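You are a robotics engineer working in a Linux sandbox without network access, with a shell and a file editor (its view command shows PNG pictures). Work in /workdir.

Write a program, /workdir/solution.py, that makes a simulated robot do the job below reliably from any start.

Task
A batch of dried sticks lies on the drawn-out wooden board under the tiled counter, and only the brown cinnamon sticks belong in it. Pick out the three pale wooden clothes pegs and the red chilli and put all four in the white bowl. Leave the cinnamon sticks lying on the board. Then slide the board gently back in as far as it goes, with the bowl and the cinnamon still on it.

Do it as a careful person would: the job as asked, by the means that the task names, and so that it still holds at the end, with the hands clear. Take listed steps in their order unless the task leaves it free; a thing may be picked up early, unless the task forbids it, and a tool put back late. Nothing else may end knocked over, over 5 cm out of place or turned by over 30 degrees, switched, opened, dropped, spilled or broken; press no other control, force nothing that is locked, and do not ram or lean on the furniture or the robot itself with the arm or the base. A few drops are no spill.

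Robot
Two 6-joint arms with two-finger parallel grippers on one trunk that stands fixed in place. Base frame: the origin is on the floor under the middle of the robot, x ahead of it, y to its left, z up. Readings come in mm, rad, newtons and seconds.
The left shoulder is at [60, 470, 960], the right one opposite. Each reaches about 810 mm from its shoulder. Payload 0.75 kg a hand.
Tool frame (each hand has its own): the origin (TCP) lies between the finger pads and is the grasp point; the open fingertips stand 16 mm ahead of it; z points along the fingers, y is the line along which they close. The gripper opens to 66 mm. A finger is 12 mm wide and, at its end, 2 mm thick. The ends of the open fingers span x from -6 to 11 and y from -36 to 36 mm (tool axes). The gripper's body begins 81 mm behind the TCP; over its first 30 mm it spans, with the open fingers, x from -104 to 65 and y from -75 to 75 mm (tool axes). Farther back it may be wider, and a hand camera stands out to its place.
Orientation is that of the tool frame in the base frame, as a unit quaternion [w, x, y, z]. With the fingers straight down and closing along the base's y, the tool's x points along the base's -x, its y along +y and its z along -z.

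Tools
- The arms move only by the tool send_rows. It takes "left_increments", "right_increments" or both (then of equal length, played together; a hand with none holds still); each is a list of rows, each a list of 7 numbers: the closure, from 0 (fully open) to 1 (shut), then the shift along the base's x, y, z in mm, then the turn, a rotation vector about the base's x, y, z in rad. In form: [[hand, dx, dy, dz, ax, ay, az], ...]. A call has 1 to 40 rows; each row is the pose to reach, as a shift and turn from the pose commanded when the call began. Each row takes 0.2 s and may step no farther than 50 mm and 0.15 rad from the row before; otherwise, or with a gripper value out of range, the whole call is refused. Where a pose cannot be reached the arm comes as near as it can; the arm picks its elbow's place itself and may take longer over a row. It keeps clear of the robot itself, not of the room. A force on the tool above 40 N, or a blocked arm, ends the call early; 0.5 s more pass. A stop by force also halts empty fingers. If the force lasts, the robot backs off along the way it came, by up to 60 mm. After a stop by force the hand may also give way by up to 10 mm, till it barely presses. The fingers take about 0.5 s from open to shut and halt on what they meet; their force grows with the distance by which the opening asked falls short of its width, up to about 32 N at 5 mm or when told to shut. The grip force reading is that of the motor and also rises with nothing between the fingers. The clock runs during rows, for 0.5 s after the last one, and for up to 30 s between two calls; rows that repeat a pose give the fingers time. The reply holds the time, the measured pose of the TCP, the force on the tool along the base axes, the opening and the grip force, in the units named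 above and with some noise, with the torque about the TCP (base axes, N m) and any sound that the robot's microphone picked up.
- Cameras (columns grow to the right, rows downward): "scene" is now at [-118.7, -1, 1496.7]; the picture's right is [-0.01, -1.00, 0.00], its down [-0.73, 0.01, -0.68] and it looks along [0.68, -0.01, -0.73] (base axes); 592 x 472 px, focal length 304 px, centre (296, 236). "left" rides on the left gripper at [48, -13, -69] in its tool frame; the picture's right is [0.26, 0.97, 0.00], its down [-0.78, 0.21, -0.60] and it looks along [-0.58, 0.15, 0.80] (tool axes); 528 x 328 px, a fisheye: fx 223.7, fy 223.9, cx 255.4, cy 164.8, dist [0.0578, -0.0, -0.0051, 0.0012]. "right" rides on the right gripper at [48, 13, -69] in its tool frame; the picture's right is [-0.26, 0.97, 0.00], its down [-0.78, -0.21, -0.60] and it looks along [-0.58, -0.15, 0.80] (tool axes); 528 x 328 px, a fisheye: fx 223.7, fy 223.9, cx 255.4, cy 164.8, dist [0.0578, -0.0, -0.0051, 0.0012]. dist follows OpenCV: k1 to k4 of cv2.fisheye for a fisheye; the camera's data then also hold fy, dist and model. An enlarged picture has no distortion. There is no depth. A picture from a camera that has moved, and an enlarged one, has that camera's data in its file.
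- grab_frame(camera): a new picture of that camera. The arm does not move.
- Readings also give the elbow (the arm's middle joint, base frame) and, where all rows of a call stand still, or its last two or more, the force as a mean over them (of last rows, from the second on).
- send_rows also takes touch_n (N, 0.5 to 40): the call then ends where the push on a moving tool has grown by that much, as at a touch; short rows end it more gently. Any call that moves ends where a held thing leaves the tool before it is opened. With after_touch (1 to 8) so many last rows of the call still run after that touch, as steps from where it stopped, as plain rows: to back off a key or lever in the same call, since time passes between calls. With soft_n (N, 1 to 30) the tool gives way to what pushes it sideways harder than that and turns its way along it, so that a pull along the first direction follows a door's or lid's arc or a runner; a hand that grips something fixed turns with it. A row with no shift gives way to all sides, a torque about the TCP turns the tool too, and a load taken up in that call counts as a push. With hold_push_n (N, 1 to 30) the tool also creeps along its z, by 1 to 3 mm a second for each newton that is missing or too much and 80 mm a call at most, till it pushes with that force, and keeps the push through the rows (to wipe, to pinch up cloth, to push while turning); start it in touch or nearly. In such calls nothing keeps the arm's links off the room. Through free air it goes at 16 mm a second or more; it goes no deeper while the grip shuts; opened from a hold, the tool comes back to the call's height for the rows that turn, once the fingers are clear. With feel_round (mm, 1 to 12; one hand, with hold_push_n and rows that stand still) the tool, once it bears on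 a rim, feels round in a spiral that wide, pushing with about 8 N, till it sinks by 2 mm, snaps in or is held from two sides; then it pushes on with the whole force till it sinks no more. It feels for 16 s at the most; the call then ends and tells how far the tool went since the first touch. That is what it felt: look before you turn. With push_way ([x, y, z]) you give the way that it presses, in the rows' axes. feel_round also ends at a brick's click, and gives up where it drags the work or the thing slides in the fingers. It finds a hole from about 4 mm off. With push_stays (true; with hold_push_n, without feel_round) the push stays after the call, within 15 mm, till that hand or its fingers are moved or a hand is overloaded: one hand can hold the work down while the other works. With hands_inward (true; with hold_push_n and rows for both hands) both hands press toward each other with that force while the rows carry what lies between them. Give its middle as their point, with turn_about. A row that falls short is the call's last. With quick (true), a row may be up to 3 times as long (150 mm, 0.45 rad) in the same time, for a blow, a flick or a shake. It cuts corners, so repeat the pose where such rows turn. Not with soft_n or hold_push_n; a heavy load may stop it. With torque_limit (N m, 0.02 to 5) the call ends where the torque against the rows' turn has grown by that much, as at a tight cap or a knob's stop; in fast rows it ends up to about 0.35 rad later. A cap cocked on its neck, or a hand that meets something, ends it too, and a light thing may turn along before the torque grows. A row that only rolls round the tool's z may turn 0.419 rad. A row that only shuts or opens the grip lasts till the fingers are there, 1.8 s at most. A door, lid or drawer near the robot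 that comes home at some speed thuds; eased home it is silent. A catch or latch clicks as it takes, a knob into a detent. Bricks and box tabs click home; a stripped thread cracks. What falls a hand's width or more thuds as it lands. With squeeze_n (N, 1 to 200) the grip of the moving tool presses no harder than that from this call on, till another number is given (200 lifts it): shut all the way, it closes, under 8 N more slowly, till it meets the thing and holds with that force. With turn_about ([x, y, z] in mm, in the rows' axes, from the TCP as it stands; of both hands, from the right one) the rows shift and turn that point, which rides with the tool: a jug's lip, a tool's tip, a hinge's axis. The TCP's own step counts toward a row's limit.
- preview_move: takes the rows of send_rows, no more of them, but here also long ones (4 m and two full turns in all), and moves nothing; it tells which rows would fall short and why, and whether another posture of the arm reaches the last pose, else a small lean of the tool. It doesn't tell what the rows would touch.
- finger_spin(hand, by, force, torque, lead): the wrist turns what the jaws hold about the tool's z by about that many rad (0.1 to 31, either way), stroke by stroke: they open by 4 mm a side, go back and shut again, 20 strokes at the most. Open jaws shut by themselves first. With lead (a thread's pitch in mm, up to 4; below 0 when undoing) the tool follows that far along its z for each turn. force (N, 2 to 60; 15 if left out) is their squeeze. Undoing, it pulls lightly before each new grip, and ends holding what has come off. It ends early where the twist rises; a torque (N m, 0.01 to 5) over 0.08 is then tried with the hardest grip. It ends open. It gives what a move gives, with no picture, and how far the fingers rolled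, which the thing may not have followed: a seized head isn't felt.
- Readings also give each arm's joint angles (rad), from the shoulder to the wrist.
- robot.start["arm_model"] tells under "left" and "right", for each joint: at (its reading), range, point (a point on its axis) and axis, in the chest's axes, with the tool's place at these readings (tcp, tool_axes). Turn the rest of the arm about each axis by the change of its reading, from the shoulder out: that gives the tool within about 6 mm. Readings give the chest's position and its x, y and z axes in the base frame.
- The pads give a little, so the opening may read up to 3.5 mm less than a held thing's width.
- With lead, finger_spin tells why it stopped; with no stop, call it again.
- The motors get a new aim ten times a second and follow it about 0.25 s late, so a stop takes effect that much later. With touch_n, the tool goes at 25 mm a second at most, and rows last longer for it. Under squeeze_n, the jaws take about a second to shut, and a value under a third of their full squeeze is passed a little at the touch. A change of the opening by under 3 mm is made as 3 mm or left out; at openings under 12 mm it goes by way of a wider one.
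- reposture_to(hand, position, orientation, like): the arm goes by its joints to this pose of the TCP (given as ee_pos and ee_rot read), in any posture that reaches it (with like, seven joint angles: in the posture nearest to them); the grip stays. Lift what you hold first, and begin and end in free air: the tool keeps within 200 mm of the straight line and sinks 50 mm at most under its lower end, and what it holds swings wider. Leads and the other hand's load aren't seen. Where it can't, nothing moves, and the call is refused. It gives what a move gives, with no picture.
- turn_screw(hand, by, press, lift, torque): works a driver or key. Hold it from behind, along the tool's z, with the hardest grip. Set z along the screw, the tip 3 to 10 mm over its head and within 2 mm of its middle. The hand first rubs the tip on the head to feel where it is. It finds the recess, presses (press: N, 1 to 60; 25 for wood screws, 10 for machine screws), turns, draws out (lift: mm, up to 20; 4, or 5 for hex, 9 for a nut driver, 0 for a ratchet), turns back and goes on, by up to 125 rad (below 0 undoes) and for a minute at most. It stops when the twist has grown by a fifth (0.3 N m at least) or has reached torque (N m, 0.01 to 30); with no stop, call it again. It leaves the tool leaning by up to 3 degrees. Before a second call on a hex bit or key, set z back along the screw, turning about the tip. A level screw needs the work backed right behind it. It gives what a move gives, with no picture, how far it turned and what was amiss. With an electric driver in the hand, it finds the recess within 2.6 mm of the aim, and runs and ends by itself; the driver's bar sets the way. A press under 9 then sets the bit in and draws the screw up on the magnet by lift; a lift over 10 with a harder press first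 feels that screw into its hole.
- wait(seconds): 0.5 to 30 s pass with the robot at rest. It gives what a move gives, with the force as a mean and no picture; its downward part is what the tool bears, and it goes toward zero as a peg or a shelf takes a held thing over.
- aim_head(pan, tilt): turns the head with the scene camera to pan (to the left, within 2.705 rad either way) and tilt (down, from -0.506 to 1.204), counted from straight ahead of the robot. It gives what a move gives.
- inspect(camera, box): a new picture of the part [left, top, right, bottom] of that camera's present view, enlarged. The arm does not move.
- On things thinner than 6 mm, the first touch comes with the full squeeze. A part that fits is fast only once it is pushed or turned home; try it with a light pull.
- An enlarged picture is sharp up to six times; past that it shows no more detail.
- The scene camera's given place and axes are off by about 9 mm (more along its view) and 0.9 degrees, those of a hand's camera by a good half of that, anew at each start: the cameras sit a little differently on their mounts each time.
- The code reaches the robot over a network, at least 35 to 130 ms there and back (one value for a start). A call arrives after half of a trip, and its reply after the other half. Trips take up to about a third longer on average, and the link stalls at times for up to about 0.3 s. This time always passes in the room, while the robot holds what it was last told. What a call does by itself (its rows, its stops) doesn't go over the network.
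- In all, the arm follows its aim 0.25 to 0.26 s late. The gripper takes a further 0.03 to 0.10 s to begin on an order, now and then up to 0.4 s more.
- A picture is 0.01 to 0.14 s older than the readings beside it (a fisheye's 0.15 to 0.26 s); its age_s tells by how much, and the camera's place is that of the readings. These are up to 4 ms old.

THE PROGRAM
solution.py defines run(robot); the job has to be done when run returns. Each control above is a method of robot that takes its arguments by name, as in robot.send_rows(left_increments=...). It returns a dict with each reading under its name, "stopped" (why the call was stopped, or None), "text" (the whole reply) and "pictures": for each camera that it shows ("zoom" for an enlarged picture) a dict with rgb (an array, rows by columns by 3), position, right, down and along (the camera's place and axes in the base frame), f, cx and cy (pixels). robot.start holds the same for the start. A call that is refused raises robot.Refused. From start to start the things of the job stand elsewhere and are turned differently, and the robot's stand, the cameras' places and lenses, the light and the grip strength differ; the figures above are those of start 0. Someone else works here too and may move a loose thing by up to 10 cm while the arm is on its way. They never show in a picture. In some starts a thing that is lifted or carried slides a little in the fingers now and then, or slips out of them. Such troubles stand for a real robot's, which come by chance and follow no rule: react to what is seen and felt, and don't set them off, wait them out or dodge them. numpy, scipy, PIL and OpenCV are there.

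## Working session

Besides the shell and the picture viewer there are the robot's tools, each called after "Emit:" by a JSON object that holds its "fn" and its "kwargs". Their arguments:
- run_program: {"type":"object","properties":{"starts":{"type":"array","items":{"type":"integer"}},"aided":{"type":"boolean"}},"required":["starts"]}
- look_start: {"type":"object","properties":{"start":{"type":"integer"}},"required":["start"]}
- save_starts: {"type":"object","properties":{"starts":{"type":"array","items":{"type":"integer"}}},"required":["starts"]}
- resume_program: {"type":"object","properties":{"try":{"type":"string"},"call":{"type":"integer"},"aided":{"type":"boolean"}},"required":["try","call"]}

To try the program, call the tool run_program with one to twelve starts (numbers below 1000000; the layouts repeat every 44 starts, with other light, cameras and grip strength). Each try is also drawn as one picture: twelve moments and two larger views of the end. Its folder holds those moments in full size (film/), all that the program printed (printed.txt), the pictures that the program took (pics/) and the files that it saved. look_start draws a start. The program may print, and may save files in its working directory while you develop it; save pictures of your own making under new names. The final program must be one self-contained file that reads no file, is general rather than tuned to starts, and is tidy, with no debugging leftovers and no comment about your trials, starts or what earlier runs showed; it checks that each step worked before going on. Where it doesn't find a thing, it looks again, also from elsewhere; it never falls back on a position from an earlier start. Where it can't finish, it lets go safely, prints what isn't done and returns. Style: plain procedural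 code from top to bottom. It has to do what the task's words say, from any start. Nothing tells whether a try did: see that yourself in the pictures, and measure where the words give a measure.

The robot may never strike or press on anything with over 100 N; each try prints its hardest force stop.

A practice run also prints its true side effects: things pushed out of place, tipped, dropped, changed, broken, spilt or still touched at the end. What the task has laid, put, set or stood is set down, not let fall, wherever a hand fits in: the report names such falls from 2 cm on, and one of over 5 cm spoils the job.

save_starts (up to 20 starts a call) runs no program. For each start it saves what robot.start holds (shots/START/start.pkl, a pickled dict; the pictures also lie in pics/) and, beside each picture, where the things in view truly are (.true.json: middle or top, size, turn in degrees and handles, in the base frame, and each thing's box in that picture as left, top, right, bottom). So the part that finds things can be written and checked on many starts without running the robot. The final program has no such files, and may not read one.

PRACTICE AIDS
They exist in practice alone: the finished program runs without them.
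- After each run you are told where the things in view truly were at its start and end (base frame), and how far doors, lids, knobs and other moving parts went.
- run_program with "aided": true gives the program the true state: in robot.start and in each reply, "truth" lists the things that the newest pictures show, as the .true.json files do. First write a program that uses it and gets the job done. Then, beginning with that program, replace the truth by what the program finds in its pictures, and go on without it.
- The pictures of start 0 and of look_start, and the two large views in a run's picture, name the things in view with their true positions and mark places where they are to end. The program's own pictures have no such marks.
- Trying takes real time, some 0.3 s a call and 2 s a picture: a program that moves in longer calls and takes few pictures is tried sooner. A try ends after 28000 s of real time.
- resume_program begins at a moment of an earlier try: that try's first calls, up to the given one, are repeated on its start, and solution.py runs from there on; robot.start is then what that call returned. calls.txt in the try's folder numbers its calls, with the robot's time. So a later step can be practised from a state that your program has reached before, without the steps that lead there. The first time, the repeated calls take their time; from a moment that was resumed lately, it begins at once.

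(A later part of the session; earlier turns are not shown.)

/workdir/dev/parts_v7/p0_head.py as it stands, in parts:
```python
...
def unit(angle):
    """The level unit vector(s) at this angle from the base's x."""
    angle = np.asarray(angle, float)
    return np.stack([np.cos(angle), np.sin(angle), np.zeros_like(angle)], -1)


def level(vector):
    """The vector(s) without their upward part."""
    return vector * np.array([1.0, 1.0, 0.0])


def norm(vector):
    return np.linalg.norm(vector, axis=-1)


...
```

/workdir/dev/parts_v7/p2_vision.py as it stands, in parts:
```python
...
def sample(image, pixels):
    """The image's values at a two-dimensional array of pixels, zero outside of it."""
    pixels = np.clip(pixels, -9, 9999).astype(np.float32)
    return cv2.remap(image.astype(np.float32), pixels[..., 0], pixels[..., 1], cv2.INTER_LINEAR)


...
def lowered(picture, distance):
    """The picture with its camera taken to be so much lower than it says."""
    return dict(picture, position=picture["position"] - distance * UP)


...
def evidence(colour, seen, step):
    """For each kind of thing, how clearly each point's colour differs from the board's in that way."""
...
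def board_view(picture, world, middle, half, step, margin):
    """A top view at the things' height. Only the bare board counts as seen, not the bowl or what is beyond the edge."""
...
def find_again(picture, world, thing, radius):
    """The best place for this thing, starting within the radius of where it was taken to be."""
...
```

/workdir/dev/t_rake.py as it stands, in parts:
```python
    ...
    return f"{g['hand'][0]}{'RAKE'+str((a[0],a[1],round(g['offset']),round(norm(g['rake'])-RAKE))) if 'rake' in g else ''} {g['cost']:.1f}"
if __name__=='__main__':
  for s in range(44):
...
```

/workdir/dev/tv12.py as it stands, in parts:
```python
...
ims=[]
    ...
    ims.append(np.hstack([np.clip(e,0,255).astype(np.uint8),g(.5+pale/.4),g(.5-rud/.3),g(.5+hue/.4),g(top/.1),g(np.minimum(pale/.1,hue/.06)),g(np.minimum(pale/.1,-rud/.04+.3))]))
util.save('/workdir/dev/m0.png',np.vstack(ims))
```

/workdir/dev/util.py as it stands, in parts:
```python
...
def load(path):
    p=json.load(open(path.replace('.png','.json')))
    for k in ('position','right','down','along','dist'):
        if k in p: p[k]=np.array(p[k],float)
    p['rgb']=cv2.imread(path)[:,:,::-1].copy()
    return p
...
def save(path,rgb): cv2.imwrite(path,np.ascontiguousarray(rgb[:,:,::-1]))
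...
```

Emit:
{"fn": "run_program", "kwargs": {"starts": [24,23,1,41,20,39,11,9,12,6,31,29], "aided": true}}

```text
start 24: the program ran to its end; ended at 728 s after 497 calls; force stops 11, the hardest at 40 N; side effects: peg was dropped, not set down; dolly peg was let fall 6 cm into its place; picture: runs/035_start24/film.png
truly, at the start (base frame, mm): dried chilli middle [427.0, 55.0, 806.0], turned -61.0 degrees; soup bowl middle [510.0, -70.0, 830.0], turned -58.0 degrees; dolly peg middle [599.0, 81.0, 805.0], turned -160.0 degrees; dolly peg middle [536.0, 168.0, 805.0], turned -45.0 degrees; dolly peg middle [647.0, -118.0, 805.0], turned 77.0 degrees; pull-out board middle [728.0, 144.0, 786.0], slid to 200.0 (shut 0.0, open 200.0)
truly, at the end (base frame, mm): dried chilli middle [431.0, 60.0, 806.0], turned -61.0 degrees; soup bowl middle [514.0, -65.0, 830.0], turned -58.0 degrees; dolly peg middle [603.0, 86.0, 805.0], turned -160.0 degrees; dolly peg middle [535.0, 204.0, 806.0], turned -172.0 degrees; dolly peg middle [652.0, -114.0, 805.0], turned 77.0 degrees; pull-out board middle [733.0, 149.0, 786.0], slid to 193.4 (shut 0.0, open 200.0); cinnamon stick middle [753.0, -39.0, 804.0], turned -45.0 degrees; cinnamon stick middle [717.0, -75.0, 804.0], turned -45.0 degrees
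truly, parts that move: pull-out board slides from 0 (shut) to 200 (open) mm: 200 at the start, 193.4 to 200 on the way, 193.4 at the end
home [553. 189. 806.] gap 121 d 567
22 trials 15 ok

start 23: the program crashed; ended at 22 s after 13 calls; force stops 0; side effects: none; picture: runs/035_start23/film.png
truly, at the start (base frame, mm): dried chilli middle [437.0, 40.0, 806.0], turned -45.0 degrees; soup bowl middle [560.0, -20.0, 830.0], turned -45.0 degrees; dolly peg middle [461.0, 93.0, 805.0], turned -45.0 degrees; dolly peg middle [625.0, 93.0, 805.0], turned 145.0 degrees; dolly peg middle [654.0, -138.0, 805.0], turned -50.0 degrees; pull-out board middle [763.0, 179.0, 786.0], slid to 200.0 (shut 0.0, open 200.0)
truly, at the end (base frame, mm): dried chilli middle [437.0, 40.0, 806.0], turned -45.0 degrees; soup bowl middle [560.0, -20.0, 830.0], turned -45.0 degrees; dolly peg middle [523.0, 102.0, 805.0], turned -45.0 degrees; dolly peg middle [625.0, 93.0, 805.0], turned 144.0 degrees; dolly peg middle [654.0, -138.0, 805.0], turned -50.0 degrees; pull-out board middle [763.0, 179.0, 786.0], slid to 200.0 (shut 0.0, open 200.0); cinnamon stick middle [673.0, -119.0, 804.0], turned -45.0 degrees; cinnamon stick middle [709.0, -83.0, 804.0], turned -45.0 degrees
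truly, parts that move: pull-out board slides from 0 (shut) to 200 (open) mm: 200 at the start, 200 to 200 on the way, 200 at the end
home [581. 233. 806.] gap 114 d 572
Traceback (most recent call last):
  File "solution.py", line 1371, in run
    grasp = close_in(robot, scene, world, thing, plan_grasp(hand, world, thing)); hold = pick(robot, world, thing, grasp)
                                                                                         ~~~~^^^^^^^^^^^^^^^^^^^^^^^^^^^^
  File "solution.py", line 1077, in pick
    hand = grasp["hand"]
           ~~~~~^^^^^^^^
TypeError: 'NoneType' object is not subscriptable

start 1: the program ran to its end; ended at 805 s after 717 calls; force stops 7, the hardest at 40 N; side effects: none; picture: runs/035_start1/film.png
truly, at the start (base frame, mm): dried chilli middle [487.0, 46.0, 806.0], turned 47.0 degrees; soup bowl middle [615.0, -48.0, 830.0], turned 54.0 degrees; dolly peg middle [501.0, 118.0, 805.0], turned -38.0 degrees; dolly peg middle [593.0, 91.0, 805.0], turned 49.0 degrees; dolly peg middle [706.0, -169.0, 805.0], turned -45.0 degrees; pull-out board middle [763.0, 180.0, 786.0], slid to 200.0 (shut 0.0, open 200.0)
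truly, at the end (base frame, mm): dried chilli middle [488.0, 47.0, 806.0], turned 47.0 degrees; soup bowl middle [616.0, -47.0, 830.0], turned 54.0 degrees; dolly peg middle [589.0, 248.0, 806.0], turned -13.0 degrees; dolly peg middle [594.0, 93.0, 805.0], turned 49.0 degrees; dolly peg middle [708.0, -168.0, 805.0], turned -45.0 degrees; pull-out board middle [764.0, 181.0, 786.0], slid to 198.4 (shut 0.0, open 200.0); cinnamon stick middle [778.0, -97.0, 804.0], turned -45.0 degrees; cinnamon stick middle [743.0, -132.0, 804.0], turned -45.0 degrees
truly, parts that move: pull-out board slides from 0 (shut) to 200 (open) mm: 200 at the start, 198.3 to 200 on the way, 198.4 at the end
home [584. 250. 806.] gap 124 d 568
22 trials 10 ok

start 41: the program ran to its end; ended at 728 s after 470 calls; force stops 1, the hardest at 40 N; side effects: none; picture: runs/035_start41/film.png
truly, at the start (base frame, mm): dried chilli middle [594.0, 56.0, 806.0], turned 116.0 degrees; soup bowl middle [537.0, -37.0, 830.0], turned 135.0 degrees; dolly peg middle [397.0, 40.0, 805.0], turned -121.0 degrees; dolly peg middle [485.0, 127.0, 805.0], turned -66.0 degrees; dolly peg middle [651.0, -144.0, 805.0], turned -129.0 degrees; pull-out board middle [728.0, 144.0, 786.0], slid to 200.0 (shut 0.0, open 200.0); cinnamon stick middle [701.0, -91.0, 804.0], turned -45.0 degrees
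truly, at the end (base frame, mm): dried chilli middle [596.0, 58.0, 806.0], turned 116.0 degrees; soup bowl middle [539.0, -35.0, 830.0], turned 135.0 degrees; dolly peg middle [536.0, 184.0, 805.0], turned 177.0 degrees; dolly peg middle [487.0, 129.0, 805.0], turned -66.0 degrees; dolly peg middle [653.0, -142.0, 805.0], turned -128.0 degrees; pull-out board middle [730.0, 146.0, 786.0], slid to 197.1 (shut 0.0, open 200.0); cinnamon stick middle [739.0, -53.0, 804.0], turned -45.0 degrees; cinnamon stick middle [703.0, -88.0, 804.0], turned -45.0 degrees
truly, parts that move: pull-out board slides from 0 (shut) to 200 (open) mm: 200 at the start, 197 to 200 on the way, 197.1 at the end
home [550. 177. 806.] gap 89 d 571
22 trials 16 ok

start 20: the program ran to its end; ended at 782 s after 521 calls; force stops 0; side effects: none; picture: runs/035_start20/film.png
truly, at the start (base frame, mm): dried chilli middle [422.0, 32.0, 806.0], turned -24.0 degrees; soup bowl middle [527.0, -53.0, 830.0], turned -45.0 degrees; dolly peg middle [448.0, 120.0, 805.0], turned 39.0 degrees; dolly peg middle [576.0, 85.0, 805.0], turned -131.0 degrees; dolly peg middle [605.0, -187.0, 805.0], turned -45.0 degrees; pull-out board middle [728.0, 144.0, 786.0], slid to 200.0 (shut 0.0, open 200.0); cinnamon stick middle [640.0, -152.0, 804.0], turned -45.0 degrees; cinnamon stick middle [675.0, -117.0, 804.0], turned -45.0 degrees
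truly, at the end (base frame, mm): dried chilli middle [425.0, 35.0, 806.0], turned -24.0 degrees; soup bowl middle [530.0, -50.0, 830.0], turned -45.0 degrees; dolly peg middle [557.0, 200.0, 806.0], turned -65.0 degrees; dolly peg middle [579.0, 88.0, 805.0], turned -131.0 degrees; dolly peg middle [608.0, -184.0, 805.0], turned -45.0 degrees; pull-out board middle [731.0, 147.0, 786.0], slid to 195.7 (shut 0.0, open 200.0); cinnamon stick middle [678.0, -114.0, 804.0], turned -45.0 degrees; cinnamon stick middle [643.0, -149.0, 804.0], turned -45.0 degrees
truly, parts that move: pull-out board slides from 0 (shut) to 200 (open) mm: 200 at the start, 195.7 to 200 on the way, 195.7 at the end
home [551. 192. 806.] gap 92 d 564
22 trials 19 ok

start 39: the program ran to its end; ended at 659 s after 426 calls; force stops 1, the hardest at 40 N; side effects: peg on the floor; picture: runs/035_start39/film.png
truly, at the start (base frame, mm): dried chilli middle [527.0, 145.0, 806.0], turned -105.0 degrees; soup bowl middle [688.0, 108.0, 830.0], turned -45.0 degrees; dolly peg middle [589.0, 222.0, 805.0], turned -45.0 degrees; dolly peg middle [624.0, 257.0, 805.0], turned -45.0 degrees; dolly peg middle [709.0, -97.0, 805.0], turned -122.0 degrees; pull-out board middle [728.0, 144.0, 786.0], slid to 200.0 (shut 0.0, open 200.0)
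truly, at the end (base frame, mm): dried chilli middle [499.0, 155.0, 806.0], turned -115.0 degrees; soup bowl middle [688.0, 109.0, 830.0], turned -45.0 degrees; dolly peg middle [97.0, -267.0, 5.0], turned 169.0 degrees; dolly peg middle [634.0, 266.0, 805.0], turned -60.0 degrees; dolly peg middle [709.0, -97.0, 805.0], turned -122.0 degrees; pull-out board middle [728.0, 144.0, 786.0], slid to 199.8 (shut 0.0, open 200.0); cinnamon stick middle [801.0, 10.0, 804.0], turned -45.0 degrees; cinnamon stick middle [837.0, 45.0, 804.0], turned -45.0 degrees
truly, parts that move: pull-out board slides from 0 (shut) to 200 (open) mm: 200 at the start, 198.4 to 200 on the way, 199.8 at the end
home [456.  50. 806.] gap 89 d 577
stuck
17 trials 13 ok

start 11: the program crashed; ended at 15 s after 9 calls; force stops 0; side effects: none; picture: runs/035_start11/film.png
truly, at the start (base frame, mm): dried chilli middle [404.0, 52.0, 806.0], turned -22.0 degrees; soup bowl middle [547.0, -25.0, 830.0], turned 40.0 degrees; dolly peg middle [477.0, 90.0, 805.0], turned 58.0 degrees; dolly peg middle [514.0, 144.0, 805.0], turned -45.0 degrees; dolly peg middle [634.0, -184.0, 805.0], turned 74.0 degrees; pull-out board middle [728.0, 144.0, 786.0], slid to 200.0 (shut 0.0, open 200.0)
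truly, at the end (base frame, mm): dried chilli middle [404.0, 52.0, 806.0], turned -22.0 degrees; soup bowl middle [547.0, -25.0, 830.0], turned 40.0 degrees; dolly peg middle [477.0, 90.0, 805.0], turned 58.0 degrees; dolly peg middle [514.0, 144.0, 805.0], turned -45.0 degrees; dolly peg middle [634.0, -184.0, 805.0], turned 74.0 degrees; pull-out board middle [728.0, 144.0, 786.0], slid to 200.0 (shut 0.0, open 200.0); cinnamon stick middle [727.0, -65.0, 804.0], turned -45.0 degrees; cinnamon stick middle [692.0, -100.0, 804.0], turned -45.0 degrees
truly, parts that move: pull-out board slides from 0 (shut) to 200 (open) mm: 200 at the start, 200 to 200 on the way, 200 at the end
home [563. 216. 806.] gap 56 d 564
Traceback (most recent call last):
  File "solution.py", line 1371, in run
    grasp = close_in(robot, scene, world, thing, plan_grasp(hand, world, thing)); hold = pick(robot, world, thing, grasp)
                                                                                         ~~~~^^^^^^^^^^^^^^^^^^^^^^^^^^^^
  File "solution.py", line 1077, in pick
    hand = grasp["hand"]
           ~~~~~^^^^^^^^
TypeError: 'NoneType' object is not subscriptable

start 9: the program ran to its end; ended at 697 s after 470 calls; force stops 2, the hardest at 40 N; side effects: none; picture: runs/035_start9/film.png
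truly, at the start (base frame, mm): dried chilli middle [461.0, 152.0, 806.0], turned -100.0 degrees; soup bowl middle [682.0, 102.0, 830.0], turned -45.0 degrees; dolly peg middle [583.0, 215.0, 805.0], turned -45.0 degrees; dolly peg middle [618.0, 250.0, 805.0], turned -45.0 degrees; dolly peg middle [718.0, -93.0, 805.0], turned 80.0 degrees; pull-out board middle [728.0, 144.0, 786.0], slid to 200.0 (shut 0.0, open 200.0)
truly, at the end (base frame, mm): dried chilli middle [461.0, 152.0, 806.0], turned -100.0 degrees; soup bowl middle [682.0, 102.0, 830.0], turned -45.0 degrees; dolly peg middle [460.0, 7.0, 805.0], turned -79.0 degrees; dolly peg middle [618.0, 251.0, 805.0], turned -45.0 degrees; dolly peg middle [719.0, -93.0, 805.0], turned 80.0 degrees; pull-out board middle [728.0, 144.0, 786.0], slid to 199.6 (shut 0.0, open 200.0); cinnamon stick middle [795.0, 3.0, 804.0], turned -45.0 degrees; cinnamon stick middle [830.0, 38.0, 804.0], turned -45.0 degrees
truly, parts that move: pull-out board slides from 0 (shut) to 200 (open) mm: 200 at the start, 199.4 to 200 on the way, 199.6 at the end
home [465.  18. 806.] gap 88 d 607
22 trials 15 ok

start 12: the program ran to its end; ended at 818 s after 501 calls; force stops 11, the hardest at 52 N; side effects: none; picture: runs/035_start12/film.png
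truly, at the start (base frame, mm): dried chilli middle [527.0, 49.0, 806.0], turned -147.0 degrees; soup bowl middle [682.0, 102.0, 830.0], turned -45.0 degrees; dolly peg middle [583.0, 215.0, 805.0], turned -45.0 degrees; dolly peg middle [618.0, 251.0, 805.0], turned -45.0 degrees; dolly peg middle [670.0, -64.0, 805.0], turned 98.0 degrees; pull-out board middle [728.0, 144.0, 786.0], slid to 200.0 (shut 0.0, open 200.0)
truly, at the end (base frame, mm): dried chilli middle [527.0, 50.0, 806.0], turned -147.0 degrees; soup bowl middle [682.0, 102.0, 830.0], turned -45.0 degrees; dolly peg middle [475.0, 156.0, 806.0], turned -8.0 degrees; dolly peg middle [618.0, 251.0, 805.0], turned -45.0 degrees; dolly peg middle [670.0, -64.0, 805.0], turned 98.0 degrees; pull-out board middle [728.0, 145.0, 786.0], slid to 199.4 (shut 0.0, open 200.0); cinnamon stick middle [795.0, 4.0, 804.0], turned -45.0 degrees; cinnamon stick middle [831.0, 39.0, 804.0], turned -45.0 degrees
truly, parts that move: pull-out board slides from 0 (shut) to 200 (open) mm: 200 at the start, 199.2 to 200 on the way, 199.4 at the end
home [473. 156. 806.] gap 94 d 519
22 trials 20 ok

start 6: the program ran to its end; ended at 703 s after 458 calls; force stops 6, the hardest at 40 N; side effects: peg was dropped, not set down; dolly peg was let fall 6 cm into its place; picture: runs/035_start6/film.png
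truly, at the start (base frame, mm): dried chilli middle [418.0, 23.0, 806.0], turned 150.0 degrees; soup bowl middle [605.0, 9.0, 830.0], turned 47.0 degrees; dolly peg middle [448.0, 178.0, 805.0], turned 59.0 degrees; dolly peg middle [461.0, 68.0, 805.0], turned -61.0 degrees; dolly peg middle [624.0, -158.0, 805.0], turned -49.0 degrees; pull-out board middle [693.0, 179.0, 786.0], slid to 200.0 (shut 0.0, open 200.0)
truly, at the end (base frame, mm): dried chilli middle [418.0, 24.0, 806.0], turned 150.0 degrees; soup bowl middle [605.0, 10.0, 830.0], turned 47.0 degrees; dolly peg middle [539.0, 245.0, 805.0], turned 114.0 degrees; dolly peg middle [460.0, 69.0, 805.0], turned -60.0 degrees; dolly peg middle [624.0, -158.0, 805.0], turned -49.0 degrees; pull-out board middle [693.0, 180.0, 786.0], slid to 199.0 (shut 0.0, open 200.0); cinnamon stick middle [705.0, -96.0, 804.0], turned -45.0 degrees; cinnamon stick middle [669.0, -131.0, 804.0], turned -45.0 degrees
truly, parts that move: pull-out board slides from 0 (shut) to 200 (open) mm: 200 at the start, 197.4 to 200 on the way, 199 at the end
home [529. 231. 806.] gap 98 d 526
22 trials 13 ok

start 31: the program ran to its end; ended at 622 s after 417 calls; force stops 0; side effects: peg on the floor; peg was dropped, not set down; dolly peg was let fall 75 cm into its place; picture: runs/035_start31/film.png
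truly, at the start (base frame, mm): dried chilli middle [493.0, 98.0, 806.0], turned 166.0 degrees; soup bowl middle [628.0, 48.0, 830.0], turned -45.0 degrees; dolly peg middle [535.0, 148.0, 805.0], turned -60.0 degrees; dolly peg middle [564.0, 197.0, 805.0], turned -45.0 degrees; dolly peg middle [666.0, -133.0, 805.0], turned -56.0 degrees; pull-out board middle [763.0, 179.0, 786.0], slid to 200.0 (shut 0.0, open 200.0)
truly, at the end (base frame, mm): dried chilli middle [535.0, 94.0, 806.0], turned -144.0 degrees; soup bowl middle [629.0, 50.0, 830.0], turned -45.0 degrees; dolly peg middle [280.0, 202.0, 5.0], turned -24.0 degrees; dolly peg middle [583.0, 209.0, 805.0], turned -71.0 degrees; dolly peg middle [668.0, -131.0, 805.0], turned -56.0 degrees; pull-out board middle [765.0, 181.0, 786.0], slid to 197.9 (shut 0.0, open 200.0)
truly, parts that move: pull-out board slides from 0 (shut) to 200 (open) mm: 200 at the start, 196 to 200 on the way, 197.9 at the end
home [480. 182. 806.] gap 69 d 509
22 trials 8 ok

start 29: the program ran to its end; ended at 764 s after 512 calls; force stops 1, the hardest at 40 N; side effects: none; picture: runs/035_start29/film.png
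truly, at the start (base frame, mm): dried chilli middle [503.0, 102.0, 806.0], turned -100.0 degrees; soup bowl middle [607.0, -13.0, 830.0], turned -136.0 degrees; dolly peg middle [470.0, 44.0, 805.0], turned 145.0 degrees; dolly peg middle [470.0, 161.0, 805.0], turned 66.0 degrees; dolly peg middle [646.0, -172.0, 805.0], turned -20.0 degrees; pull-out board middle [728.0, 144.0, 786.0], slid to 200.0 (shut 0.0, open 200.0); spark button middle [226.0, 912.0, 916.0], slid to -0.0 (shut 0.0, open 4.0); small burner knob middle [294.0, 980.0, 917.0], turned to 0.0 degrees (shut 0.0, open 160.0); big burner knob middle [343.0, 1029.0, 917.0], turned to 0.0 degrees (shut 0.0, open 160.0); back burner knob middle [391.0, 1077.0, 917.0], turned to 0.0 degrees (shut 0.0, open 160.0); cinnamon stick middle [695.0, -158.0, 804.0], turned -45.0 degrees
truly, at the end (base frame, mm): dried chilli middle [509.0, 112.0, 806.0], turned -93.0 degrees; soup bowl middle [616.0, -4.0, 830.0], turned -136.0 degrees; dolly peg middle [537.0, 183.0, 805.0], turned -25.0 degrees; dolly peg middle [477.0, 208.0, 805.0], turned 79.0 degrees; dolly peg middle [655.0, -163.0, 805.0], turned -20.0 degrees; pull-out board middle [737.0, 153.0, 786.0], slid to 187.3 (shut 0.0, open 200.0); cinnamon stick middle [739.0, -113.0, 804.0], turned -45.0 degrees; cinnamon stick middle [704.0, -149.0, 804.0], turned -45.0 degrees
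truly, parts that move: pull-out board slides from 0 (shut) to 200 (open) mm: 200 at the start, 186.8 to 200 on the way, 187.3 at the end; spark button slides from 0 (shut) to 4 (open) mm: -0 at the start, -0 to -0 on the way, -0 at the end; small burner knob turns from 0 (shut) to 160 (open) degrees: 0 at the start, 0 to 0 on the way, 0 at the end; big burner knob turns from 0 (shut) to 160 (open) degrees: 0 at the start, 0 to 0 on the way, 0 at the end; back burner knob turns from 0 (shut) to 160 (open) degrees: 0 at the start, 0 to 0 on the way, 0 at the end
home [543. 176. 806.] gap 69 d 566
22 trials 19 ok
```

```bash
cd /workdir/dev; cat > t_exp.py <<'EOF'
from env import *
T=[]
for f in sorted(glob.glob('/workdir/runs/'+sys.argv[1]+'_*/exp.pkl')):
    for i,r in enumerate(pickle.load(open(f,'rb'))):
        r['run']=f.split('/')[-2][9:]; r['i']=i
        if r['true']['z']>807 or r['true']['z']<803 or r['est'][1]['fit']<0.4: continue
        T.append(r)
print(len(T))
for fam in sorted({r['fam'] for r in T}):
    S=[r for r in T if r['fam']==fam]; print(fam,len(S),'ok',sum(r['ok'] for r in S))
    for op in sorted({r['opening'] for r in S}):
        U=sorted([r for r in S if r['opening']==op],key=lambda r:r['b'])
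        print('   w',op,' '.join(f"{'' if r['ok'] else 'X'}{r['b']:.0f}/p{r['press']:.0f}" + ('' if r['ok'] else f"(e{r['err']:.0f},l{r['low']:.0f},op{r['op']:.0f})") for r in U))
EOF
python3 t_exp.py 035
```

```text
172
(0, 35, 14) 31 ok 17
   w 34.0 -5/p30 -3/p12 -3/p30 -3/p30 -2/p22 X-2/p12(e1,l-1,op0) -1/p30 1/p12 2/p22 X3/p12(e7,l11,op0) 3/p22 4/p22 X5/p22(e1,l20,op0) X6/p22(e-2,l13,op0) X7/p30(e-0,l13,op0) X7/p30(e-3,l9,op0) 9/p12 X9/p30(e-3,l-3,op0) X11/p30(e30,l9,op0) X13/p30(e5,l5,op0) X13/p22(e-1,l13,op0)
   w 46.0 -6/p22 X-3/p22(e-3,l4,op0) X-0/p12(e-10,l7,op3) 1/p30 3/p30 3/p30 5/p22 8/p30 X12/p30(e4,l15,op0) X15/p30(e-6,l12,op0)
(20, 25, 28) 32 ok 21
   w 34.0 X-7/p12(e-3,l95,op0) -6/p30 -6/p12 X-3/p30(e0,l92,op0) -1/p22 X0/p30(e-5,l2,op0) 1/p12 1/p30 3/p22 4/p12 5/p12 5/p30 X6/p30(e-4,l-0,op0) X7/p30(e0,l18,op0) 7/p12 12/p22 15/p30
   w 46.0 -7/p22 X-6/p12(e-2,l0,op0) -6/p22 -3/p30 X-3/p12(e0,l51,op0) -2/p12 X2/p30(e-3,l0,op0) 7/p12 X8/p30(e2,l4,op0) 9/p22 9/p30 12/p30 X14/p30(e7,l10,op0) 14/p30 X15/p22(e-5,l14,op0)
(35, 0, 45) 38 ok 30
   w 46.0 -5/p12 -4/p22 -4/p0 -3/p0 -0/p12 X1/p12(e2,l-3,op11) 2/p0 2/p22 3/p12 X4/p12(e1,l93,op0) 5/p22 7/p0 8/p0 9/p0 X9/p12(e5,l8,op0) X9/p22(e8,l21,op0) X10/p0(e20,l4,op0) X10/p0(e-3,l71,op0) 12/p22 15/p22
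   w 58.0 -6/p12 -6/p12 -4/p12 -1/p22 -0/p12 1/p12 1/p0 2/p22 4/p0 6/p22 6/p0 7/p0 X7/p0(e-3,l70,op0) X9/p22(e7,l21,op0) 9/p12 9/p12 10/p12 11/p22
(35, 15, 34) 27 ok 19
   w 46.0 X-5/p30(e17,l7,op0) -4/p22 -3/p30 -2/p22 X-2/p30(e-11,l-2,op0) X0/p30(e11,l-4,op0) 1/p12 X2/p12(e-2,l89,op0) 2/p22 2/p30 7/p30 11/p12 11/p12 X13/p22(e-3,l13,op0)
   w 58.0 X-6/p22(e-1,l0,op0) -4/p30 0/p30 2/p12 3/p22 X3/p22(e-2,l59,op0) 7/p22 8/p12 10/p12 10/p12 12/p22 13/p30 X15/p12(e15,l7,op0)
(45, 0, 45) 28 ok 20
   w 46.0 X-7/p12(e-12,l14,op0) X-5/p12(e-2,l80,op0) X-4/p22(e-2,l72,op0) X-0/p22(e5,l2,op0) 2/p12 X3/p12(e-2,l86,op0) 4/p22 4/p0 4/p12 4/p12 5/p0 6/p12 8/p12 8/p12 12/p22 13/p12 X14/p12(e3,l11,op0)
   w 58.0 -4/p12 -4/p22 -2/p12 -2/p0 -0/p12 1/p0 2/p0 6/p12 10/p22 X13/p0(e14,l10,op0) X13/p22(e6,l16,op0)
(45, 8, 40) 16 ok 13
   w 46.0 X-4/p22(e-4,l-0,op0) -2/p12 -2/p12 1/p22 3/p22 3/p22 9/p12 10/p12 10/p0 11/p12 15/p12
   w 58.0 -6/p0 -4/p12 X4/p0(e10,l8,op0) 8/p12 X12/p12(e18,l9,op0)
```

```bash
cd /workdir/dev; cat >> t_exp.py <<'EOF'
print()
T=[r for r in T if r['low']<40]
for fam in sorted({r['fam'] for r in T}):
    S=[r for r in T if r['fam']==fam]
    for op in sorted({r['opening'] for r in S}):
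        U=[r for r in S if r['opening']==op]; t=lambda r:r['b']+r['err']+r['aim']
        print(fam,op,' '.join(f"{'' if r['ok'] else 'X'}{t(r):.0f}" + ('' if r['ok'] else f"(p{r['press']:.0f} l{r['low']:.0f} mv{norm(r['after']['at']-r['true']['at']):.0f})") for r in sorted(U,key=t)))
print('low ok',np.percentile([r['low'] for r in T if r['ok']],[2,10,50,90,98]),'low-sag ok',np.percentile([r['low']-r['sag'] for r in T if r['ok']],[2,10,50,90,98]))
print('low-sag bad',sorted(round(r['low']-r['sag']) for r in T if not r['ok']))
print('err',np.percentile([r['err'] for r in T],[2,10,50,90,98]),'aim',np.percentile([r['aim'] for r in T],[2,10,50,90,98]))
EOF
python3 t_exp.py 035 | tail -16
```

```text
(0, 35, 14) 34.0 -8 -6 -3 X-2(p12 l-1 mv13) 1 1 2 3 3 3 5 X5(p22 l13 mv9) 6 X6(p22 l20 mv10) X6(p30 l9 mv7) X7(p30 l-3 mv21) X8(p30 l13 mv5) X11(p22 l13 mv20) X12(p12 l11 mv17) X19(p30 l5 mv2) X42(p30 l9 mv18)
(0, 35, 14) 46.0 X-11(p12 l7 mv21) -9 X-6(p22 l4 mv5) 2 8 X11(p30 l12 mv17) 13 X15(p30 l15 mv25) 32 36
(20, 25, 28) 34.0 -5 X-5(p30 l2 mv13) -4 -1 -1 X1(p30 l-0 mv6) 1 3 3 5 X6(p30 l18 mv1) 8 17 17 32
(20, 25, 28) 46.0 -11 -10 -9 X-7(p12 l0 mv19) X-0(p30 l0 mv9) 2 6 10 X11(p30 l4 mv30) X12(p22 l14 mv19) 13 18 20 X24(p30 l10 mv23)
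(35, 0, 45) 46.0 -17 -15 -2 -1 0 1 2 X3(p12 l-3 mv46) 3 6 6 7 9 X14(p12 l8 mv29) X16(p22 l21 mv60) 19 20 X29(p0 l4 mv20)
(35, 0, 45) 58.0 -14 -9 -8 -0 1 2 3 4 5 5 7 10 X15(p22 l21 mv0) 16 18 23 26
(35, 15, 34) 46.0 X-13(p30 l-2 mv22) -6 -5 -3 -0 4 6 7 11 X12(p30 l-4 mv4) X12(p22 l13 mv12) X15(p30 l7 mv1) 18
(35, 15, 34) 58.0 X-6(p22 l0 mv9) 4 6 7 9 9 15 16 20 22 X32(p12 l7 mv9) 38
(45, 0, 45) 46.0 X-17(p12 l14 mv8) -2 4 5 5 5 6 X6(p22 l2 mv82) 7 7 11 13 X19(p12 l11 mv33) 22
(45, 0, 45) 58.0 -11 -8 -5 5 6 22 X22(p22 l16 mv4) 22 X25(p0 l10 mv2) 34 35
(45, 8, 40) 46.0 X-9(p22 l-0 mv8) -5 -1 -1 -1 3 3 3 6 7 16
(45, 8, 40) 58.0 -7 -2 4 X13(p0 l8 mv19) X33(p12 l9 mv27)
low ok [-3.9 -2.2  2.9  7.3 12.4] low-sag ok [-5.1 -2.2  3.5  8.4 12.1]
low-sag bad [-1, -1, 0, 2, 3, 4, 4, 4, 4, 5, 5, 6, 6, 7, 8, 8, 8, 8, 9, 10, 11, 11, 11, 11, 12, 12, 12, 13, 13, 13, 14, 14, 14, 15, 15, 16, 16, 16, 16, 18, 24]
err [-11.4  -7.6   0.6  15.3  29.1] aim [-2.  -0.9  0.5  1.9  2.8]
```

```bash
cd /workdir/dev; cat > t_size.py <<'EOF'
from env import *
import pickle
def load(run='035'):
    T=[]
    for f in sorted(glob.glob(f'/workdir/runs/{run}_*/exp.pkl')):
        for i,r in enumerate(pickle.load(open(f,'rb'))):
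            r['run']=f.split('/')[-2][9:]; r['i']=i
            if r['true']['z']>807 or r['true']['z']<803 or r['est'][1]['fit']<0.4 or r['low']>40: continue
            T.append(r)
    return T
if __name__=='__main__':
    T=load(); S=[r for r in T if r['fam'][2]==45][::4][:12]; ims=[]
    for r in S:
        p,w,t=r['pics'][1]; p=lowered(p,r['sag']); t=r['est'][1]
        pts,col,seen=board_view(p,w,t['at'],75,0.5,2.0); pr=evidence(*board_view(p,w,t['at'],75,1.0,2.0)[1:],1.0)['peg']
        a=np.clip(np.exp(col)*(.5+.5*seen[...,None]),0,255).astype(np.uint8).copy(); b=cv2.resize(np.dstack([pr*255]*3).astype(np.uint8),a.shape[:2])
        for k in(-1,1): cv2.circle(a,tuple((2*(t['at']+k*unit(t['yaw'])*45-pts[0,0]))[:2].round().astype(int).tolist()),3,(0,255,0),-1)
        cv2.putText(a,f"{r['run']} {r['i']} e{r['err']:.0f} l{r['low']:.0f} s{r['sag']:.0f}",(3,14),0,.5,(255,255,255),1)
        ims.append(np.hstack([a,b]))
    util.save('/workdir/dev/m0.png',np.vstack([np.hstack(ims[i:i+3]) for i in range(0,12,3)]))
EOF
python3 t_size.py
```

```text
(no output)
```

View /workdir/dev/m0.png

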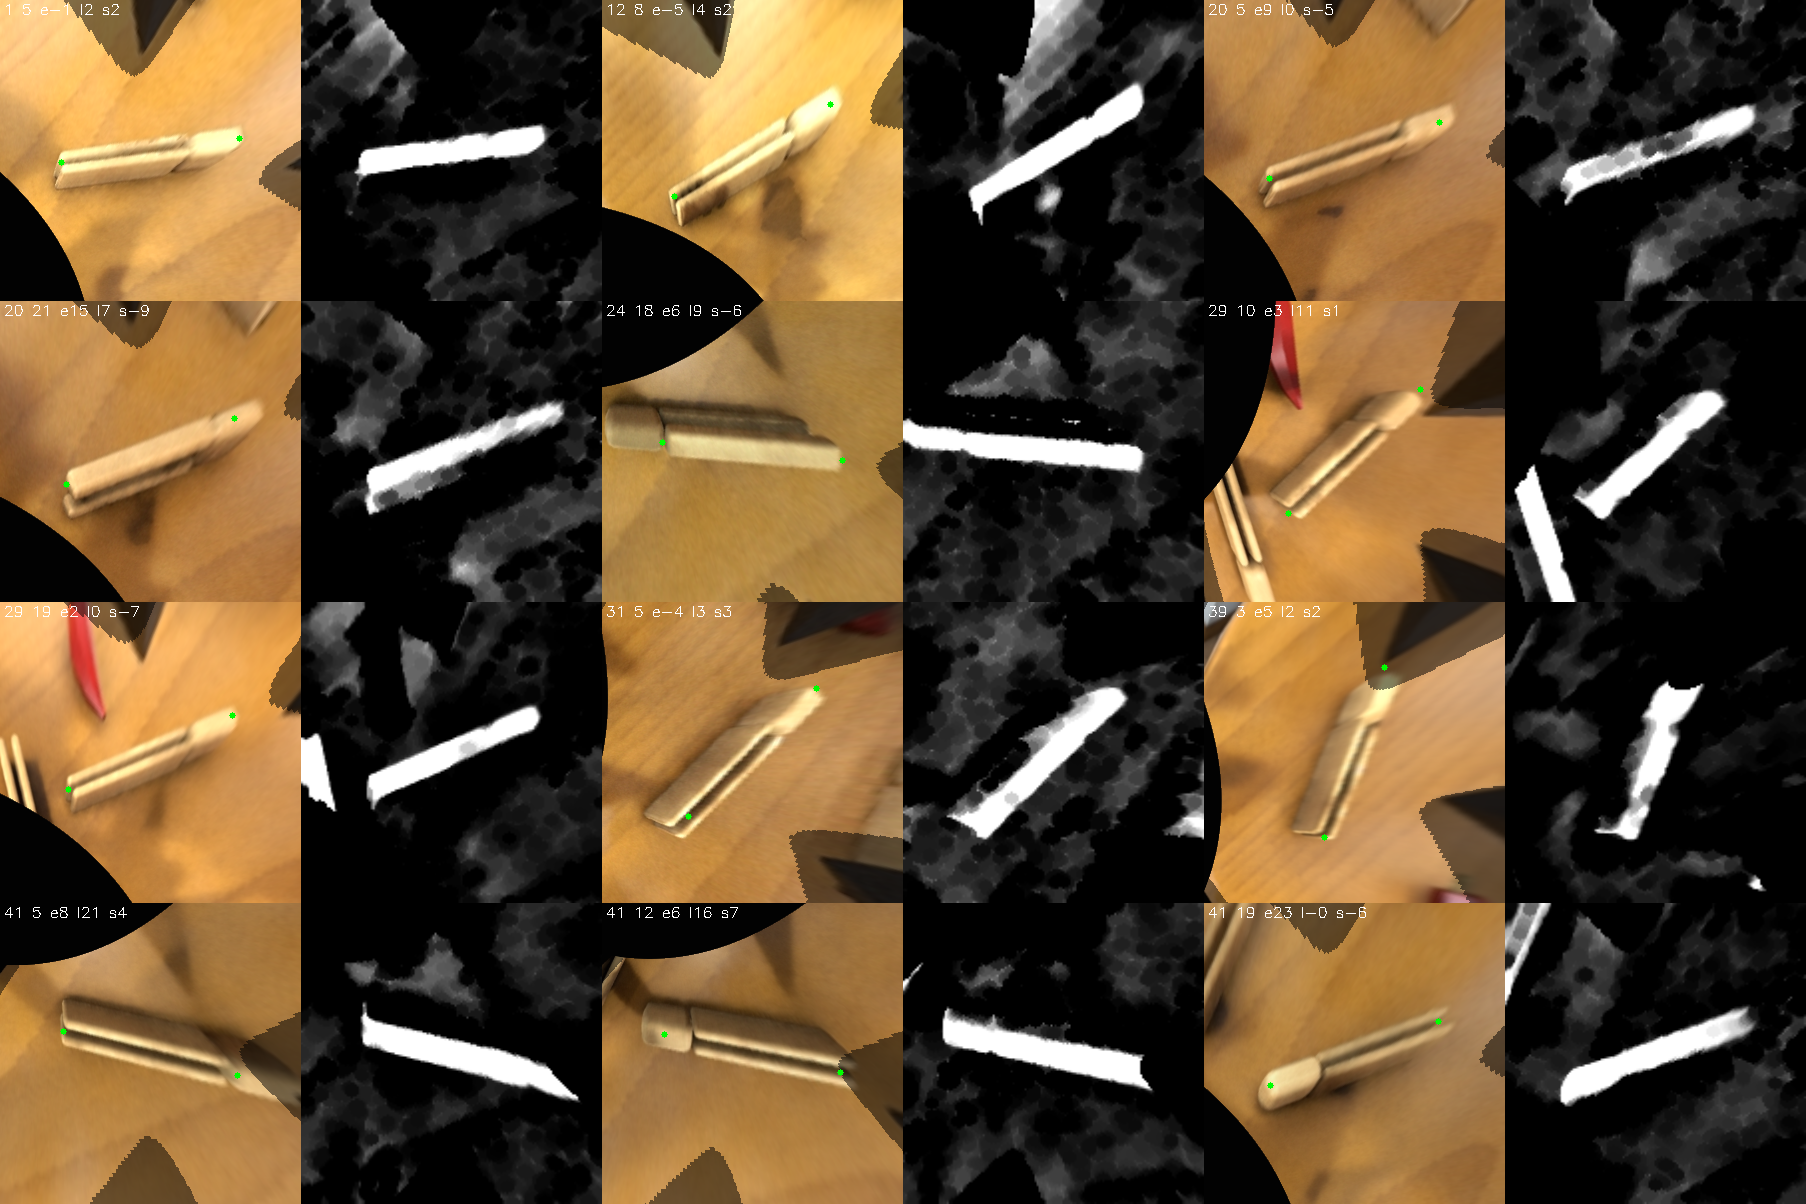

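```bash
cd /workdir/dev; cat > t_size2.py <<'EOF'
from t_size import *
def measure(p,w,t):
    miss=0
    points,colour,seen=board_view(p,w,t['at'],100.,1.0,2.0); proof=evidence(colour,seen,1.0)['peg']
    steps=np.arange(-85.,86.)
    line=t['at']+steps[:,None]*unit(t['yaw'])+np.arange(-3.,4.)[:,None,None]*unit(t['yaw']+np.pi/2)
    px=(line-points[0,0])[...,:2]
    v=sample(proof,px).mean(0); s=sample(seen,px).min(0)>0.99
    c=np.cumsum(np.where(s,v-0.5,-0.01)); a=np.argmin(c[:85]); b=85+np.argmax(c[85:])
    whole=s[max(a-3,0):b+4].all()
    return steps[b]-steps[a],t['at']+(steps[a]+steps[b]+1)/2*unit(t['yaw']),whole
if __name__=='__main__':
  T=load()
  for r in T:
    r['m']=[]
    for k in (0,1):
        p,w,t=r['pics'][k]; t=find_again(p,w,t,36.); L,mid,whole=measure(p,w,t); foot=level(p['position'])
        r['m'].append(dict(L=L,mid=mid,whole=whole,foot=foot,yaw=t['yaw'],h=p['position'][2]-806,at=t['at']))
    del r['pics']
  pickle.dump(T,open('/workdir/dev/size.pkl','wb'))
EOF
python3 t_size2.py; cat > t_size3.py <<'EOF'
from env import *
T=pickle.load(open('size.pkl','rb'))
print('whole',np.mean([r['m'][0]['whole'] for r in T]),np.mean([r['m'][1]['whole'] for r in T]))
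def est(m,L0): return m['foot']+level(m['mid']-m['foot'])*L0/m['L']
for k,L0 in((0,92),(1,93)):
  print('--- picture',k)
  for fam in sorted({r['fam'] for r in T})[2:]:
    U=[r for r in T if r['fam']==fam and r['m'][k]['whole']]
    e=np.array([(est(r['m'][k],L0)-level(r['true']['at']))@r['normal'] for r in U]); e0=np.array([r['err'] for r in U]); e1=np.array([(r['m'][k]['at']-r['true']['at'])@r['normal'] for r in U])
    print(fam,len(U),'size err',e.mean().round(1),e.std().round(1),'| now',e0.mean().round(1),e0.std().round(1),'| raw',e1.mean().round(1),e1.std().round(1),'L',np.percentile([r['m'][k]['L'] for r in U],[0,50,100]))
    for op in (46,58):
        t=lambda r:r['b']+r['err']+r['aim']-(est(r['m'][k],L0)-level(r['true']['at']))@r['normal']
        if k: print('     ',op,' '.join(f"{'' if r['ok'] else 'X'}{t(r):.0f}" + ('' if r['ok'] else f"(l{r['low']:.0f})") for r in sorted([r for r in U if r['opening']==op],key=t)))
EOF
python3 t_size3.py
```

```text
whole 0.7453416149068323 0.453416149068323
--- picture 0
(35, 0, 45) 28 size err -8.7 13.8 | now 0.7 9.1 | raw -0.1 9.2 L [ 79. 102. 127.]
(35, 15, 34) 16 size err 4.0 10.6 | now 1.5 8.9 | raw 4.3 7.7 L [79. 94. 99.]
(45, 0, 45) 22 size err 7.8 16.9 | now 4.6 12.5 | raw 2.6 9.9 L [ 66.  89. 110.]
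(45, 8, 40) 13 size err -3.8 5.9 | now -1.3 7.9 | raw 4.2 6.0 L [ 90.  99. 103.]
--- picture 1
(35, 0, 45) 27 size err 0.3 11.8 | now 2.7 11.2 | raw 0.8 8.6 L [ 72.  91. 126.]
      46 -7 X-5(l-3) -5 -3 1 X9(l4) 9 11 13 13 14 18
      58 -3 -2 -2 -1 -0 1 2 2 4 6 8 10 11 14 18
(35, 15, 34) 6 size err 8.0 8.4 | now 8.7 5.5 | raw 6.6 6.8 L [ 77.  92. 107.]
      46 3 X4(l7)
      58 -13 0 20 X20(l7)
(45, 0, 45) 17 size err 11.4 17.4 | now 5.8 11.4 | raw 0.3 9.5 L [ 44.  83. 109.]
      46 -1 0 1 4 4 5 X10(l11) 11 15
      58 -67 -42 -8 -1 2 7 13 X30(l10)
(45, 8, 40) 5 size err 2.1 6.9 | now 6.1 7.2 | raw 3.1 7.1 L [ 79.  98. 106.]
      46 -4
      58 -6 3 X15(l8) X18(l9)
```

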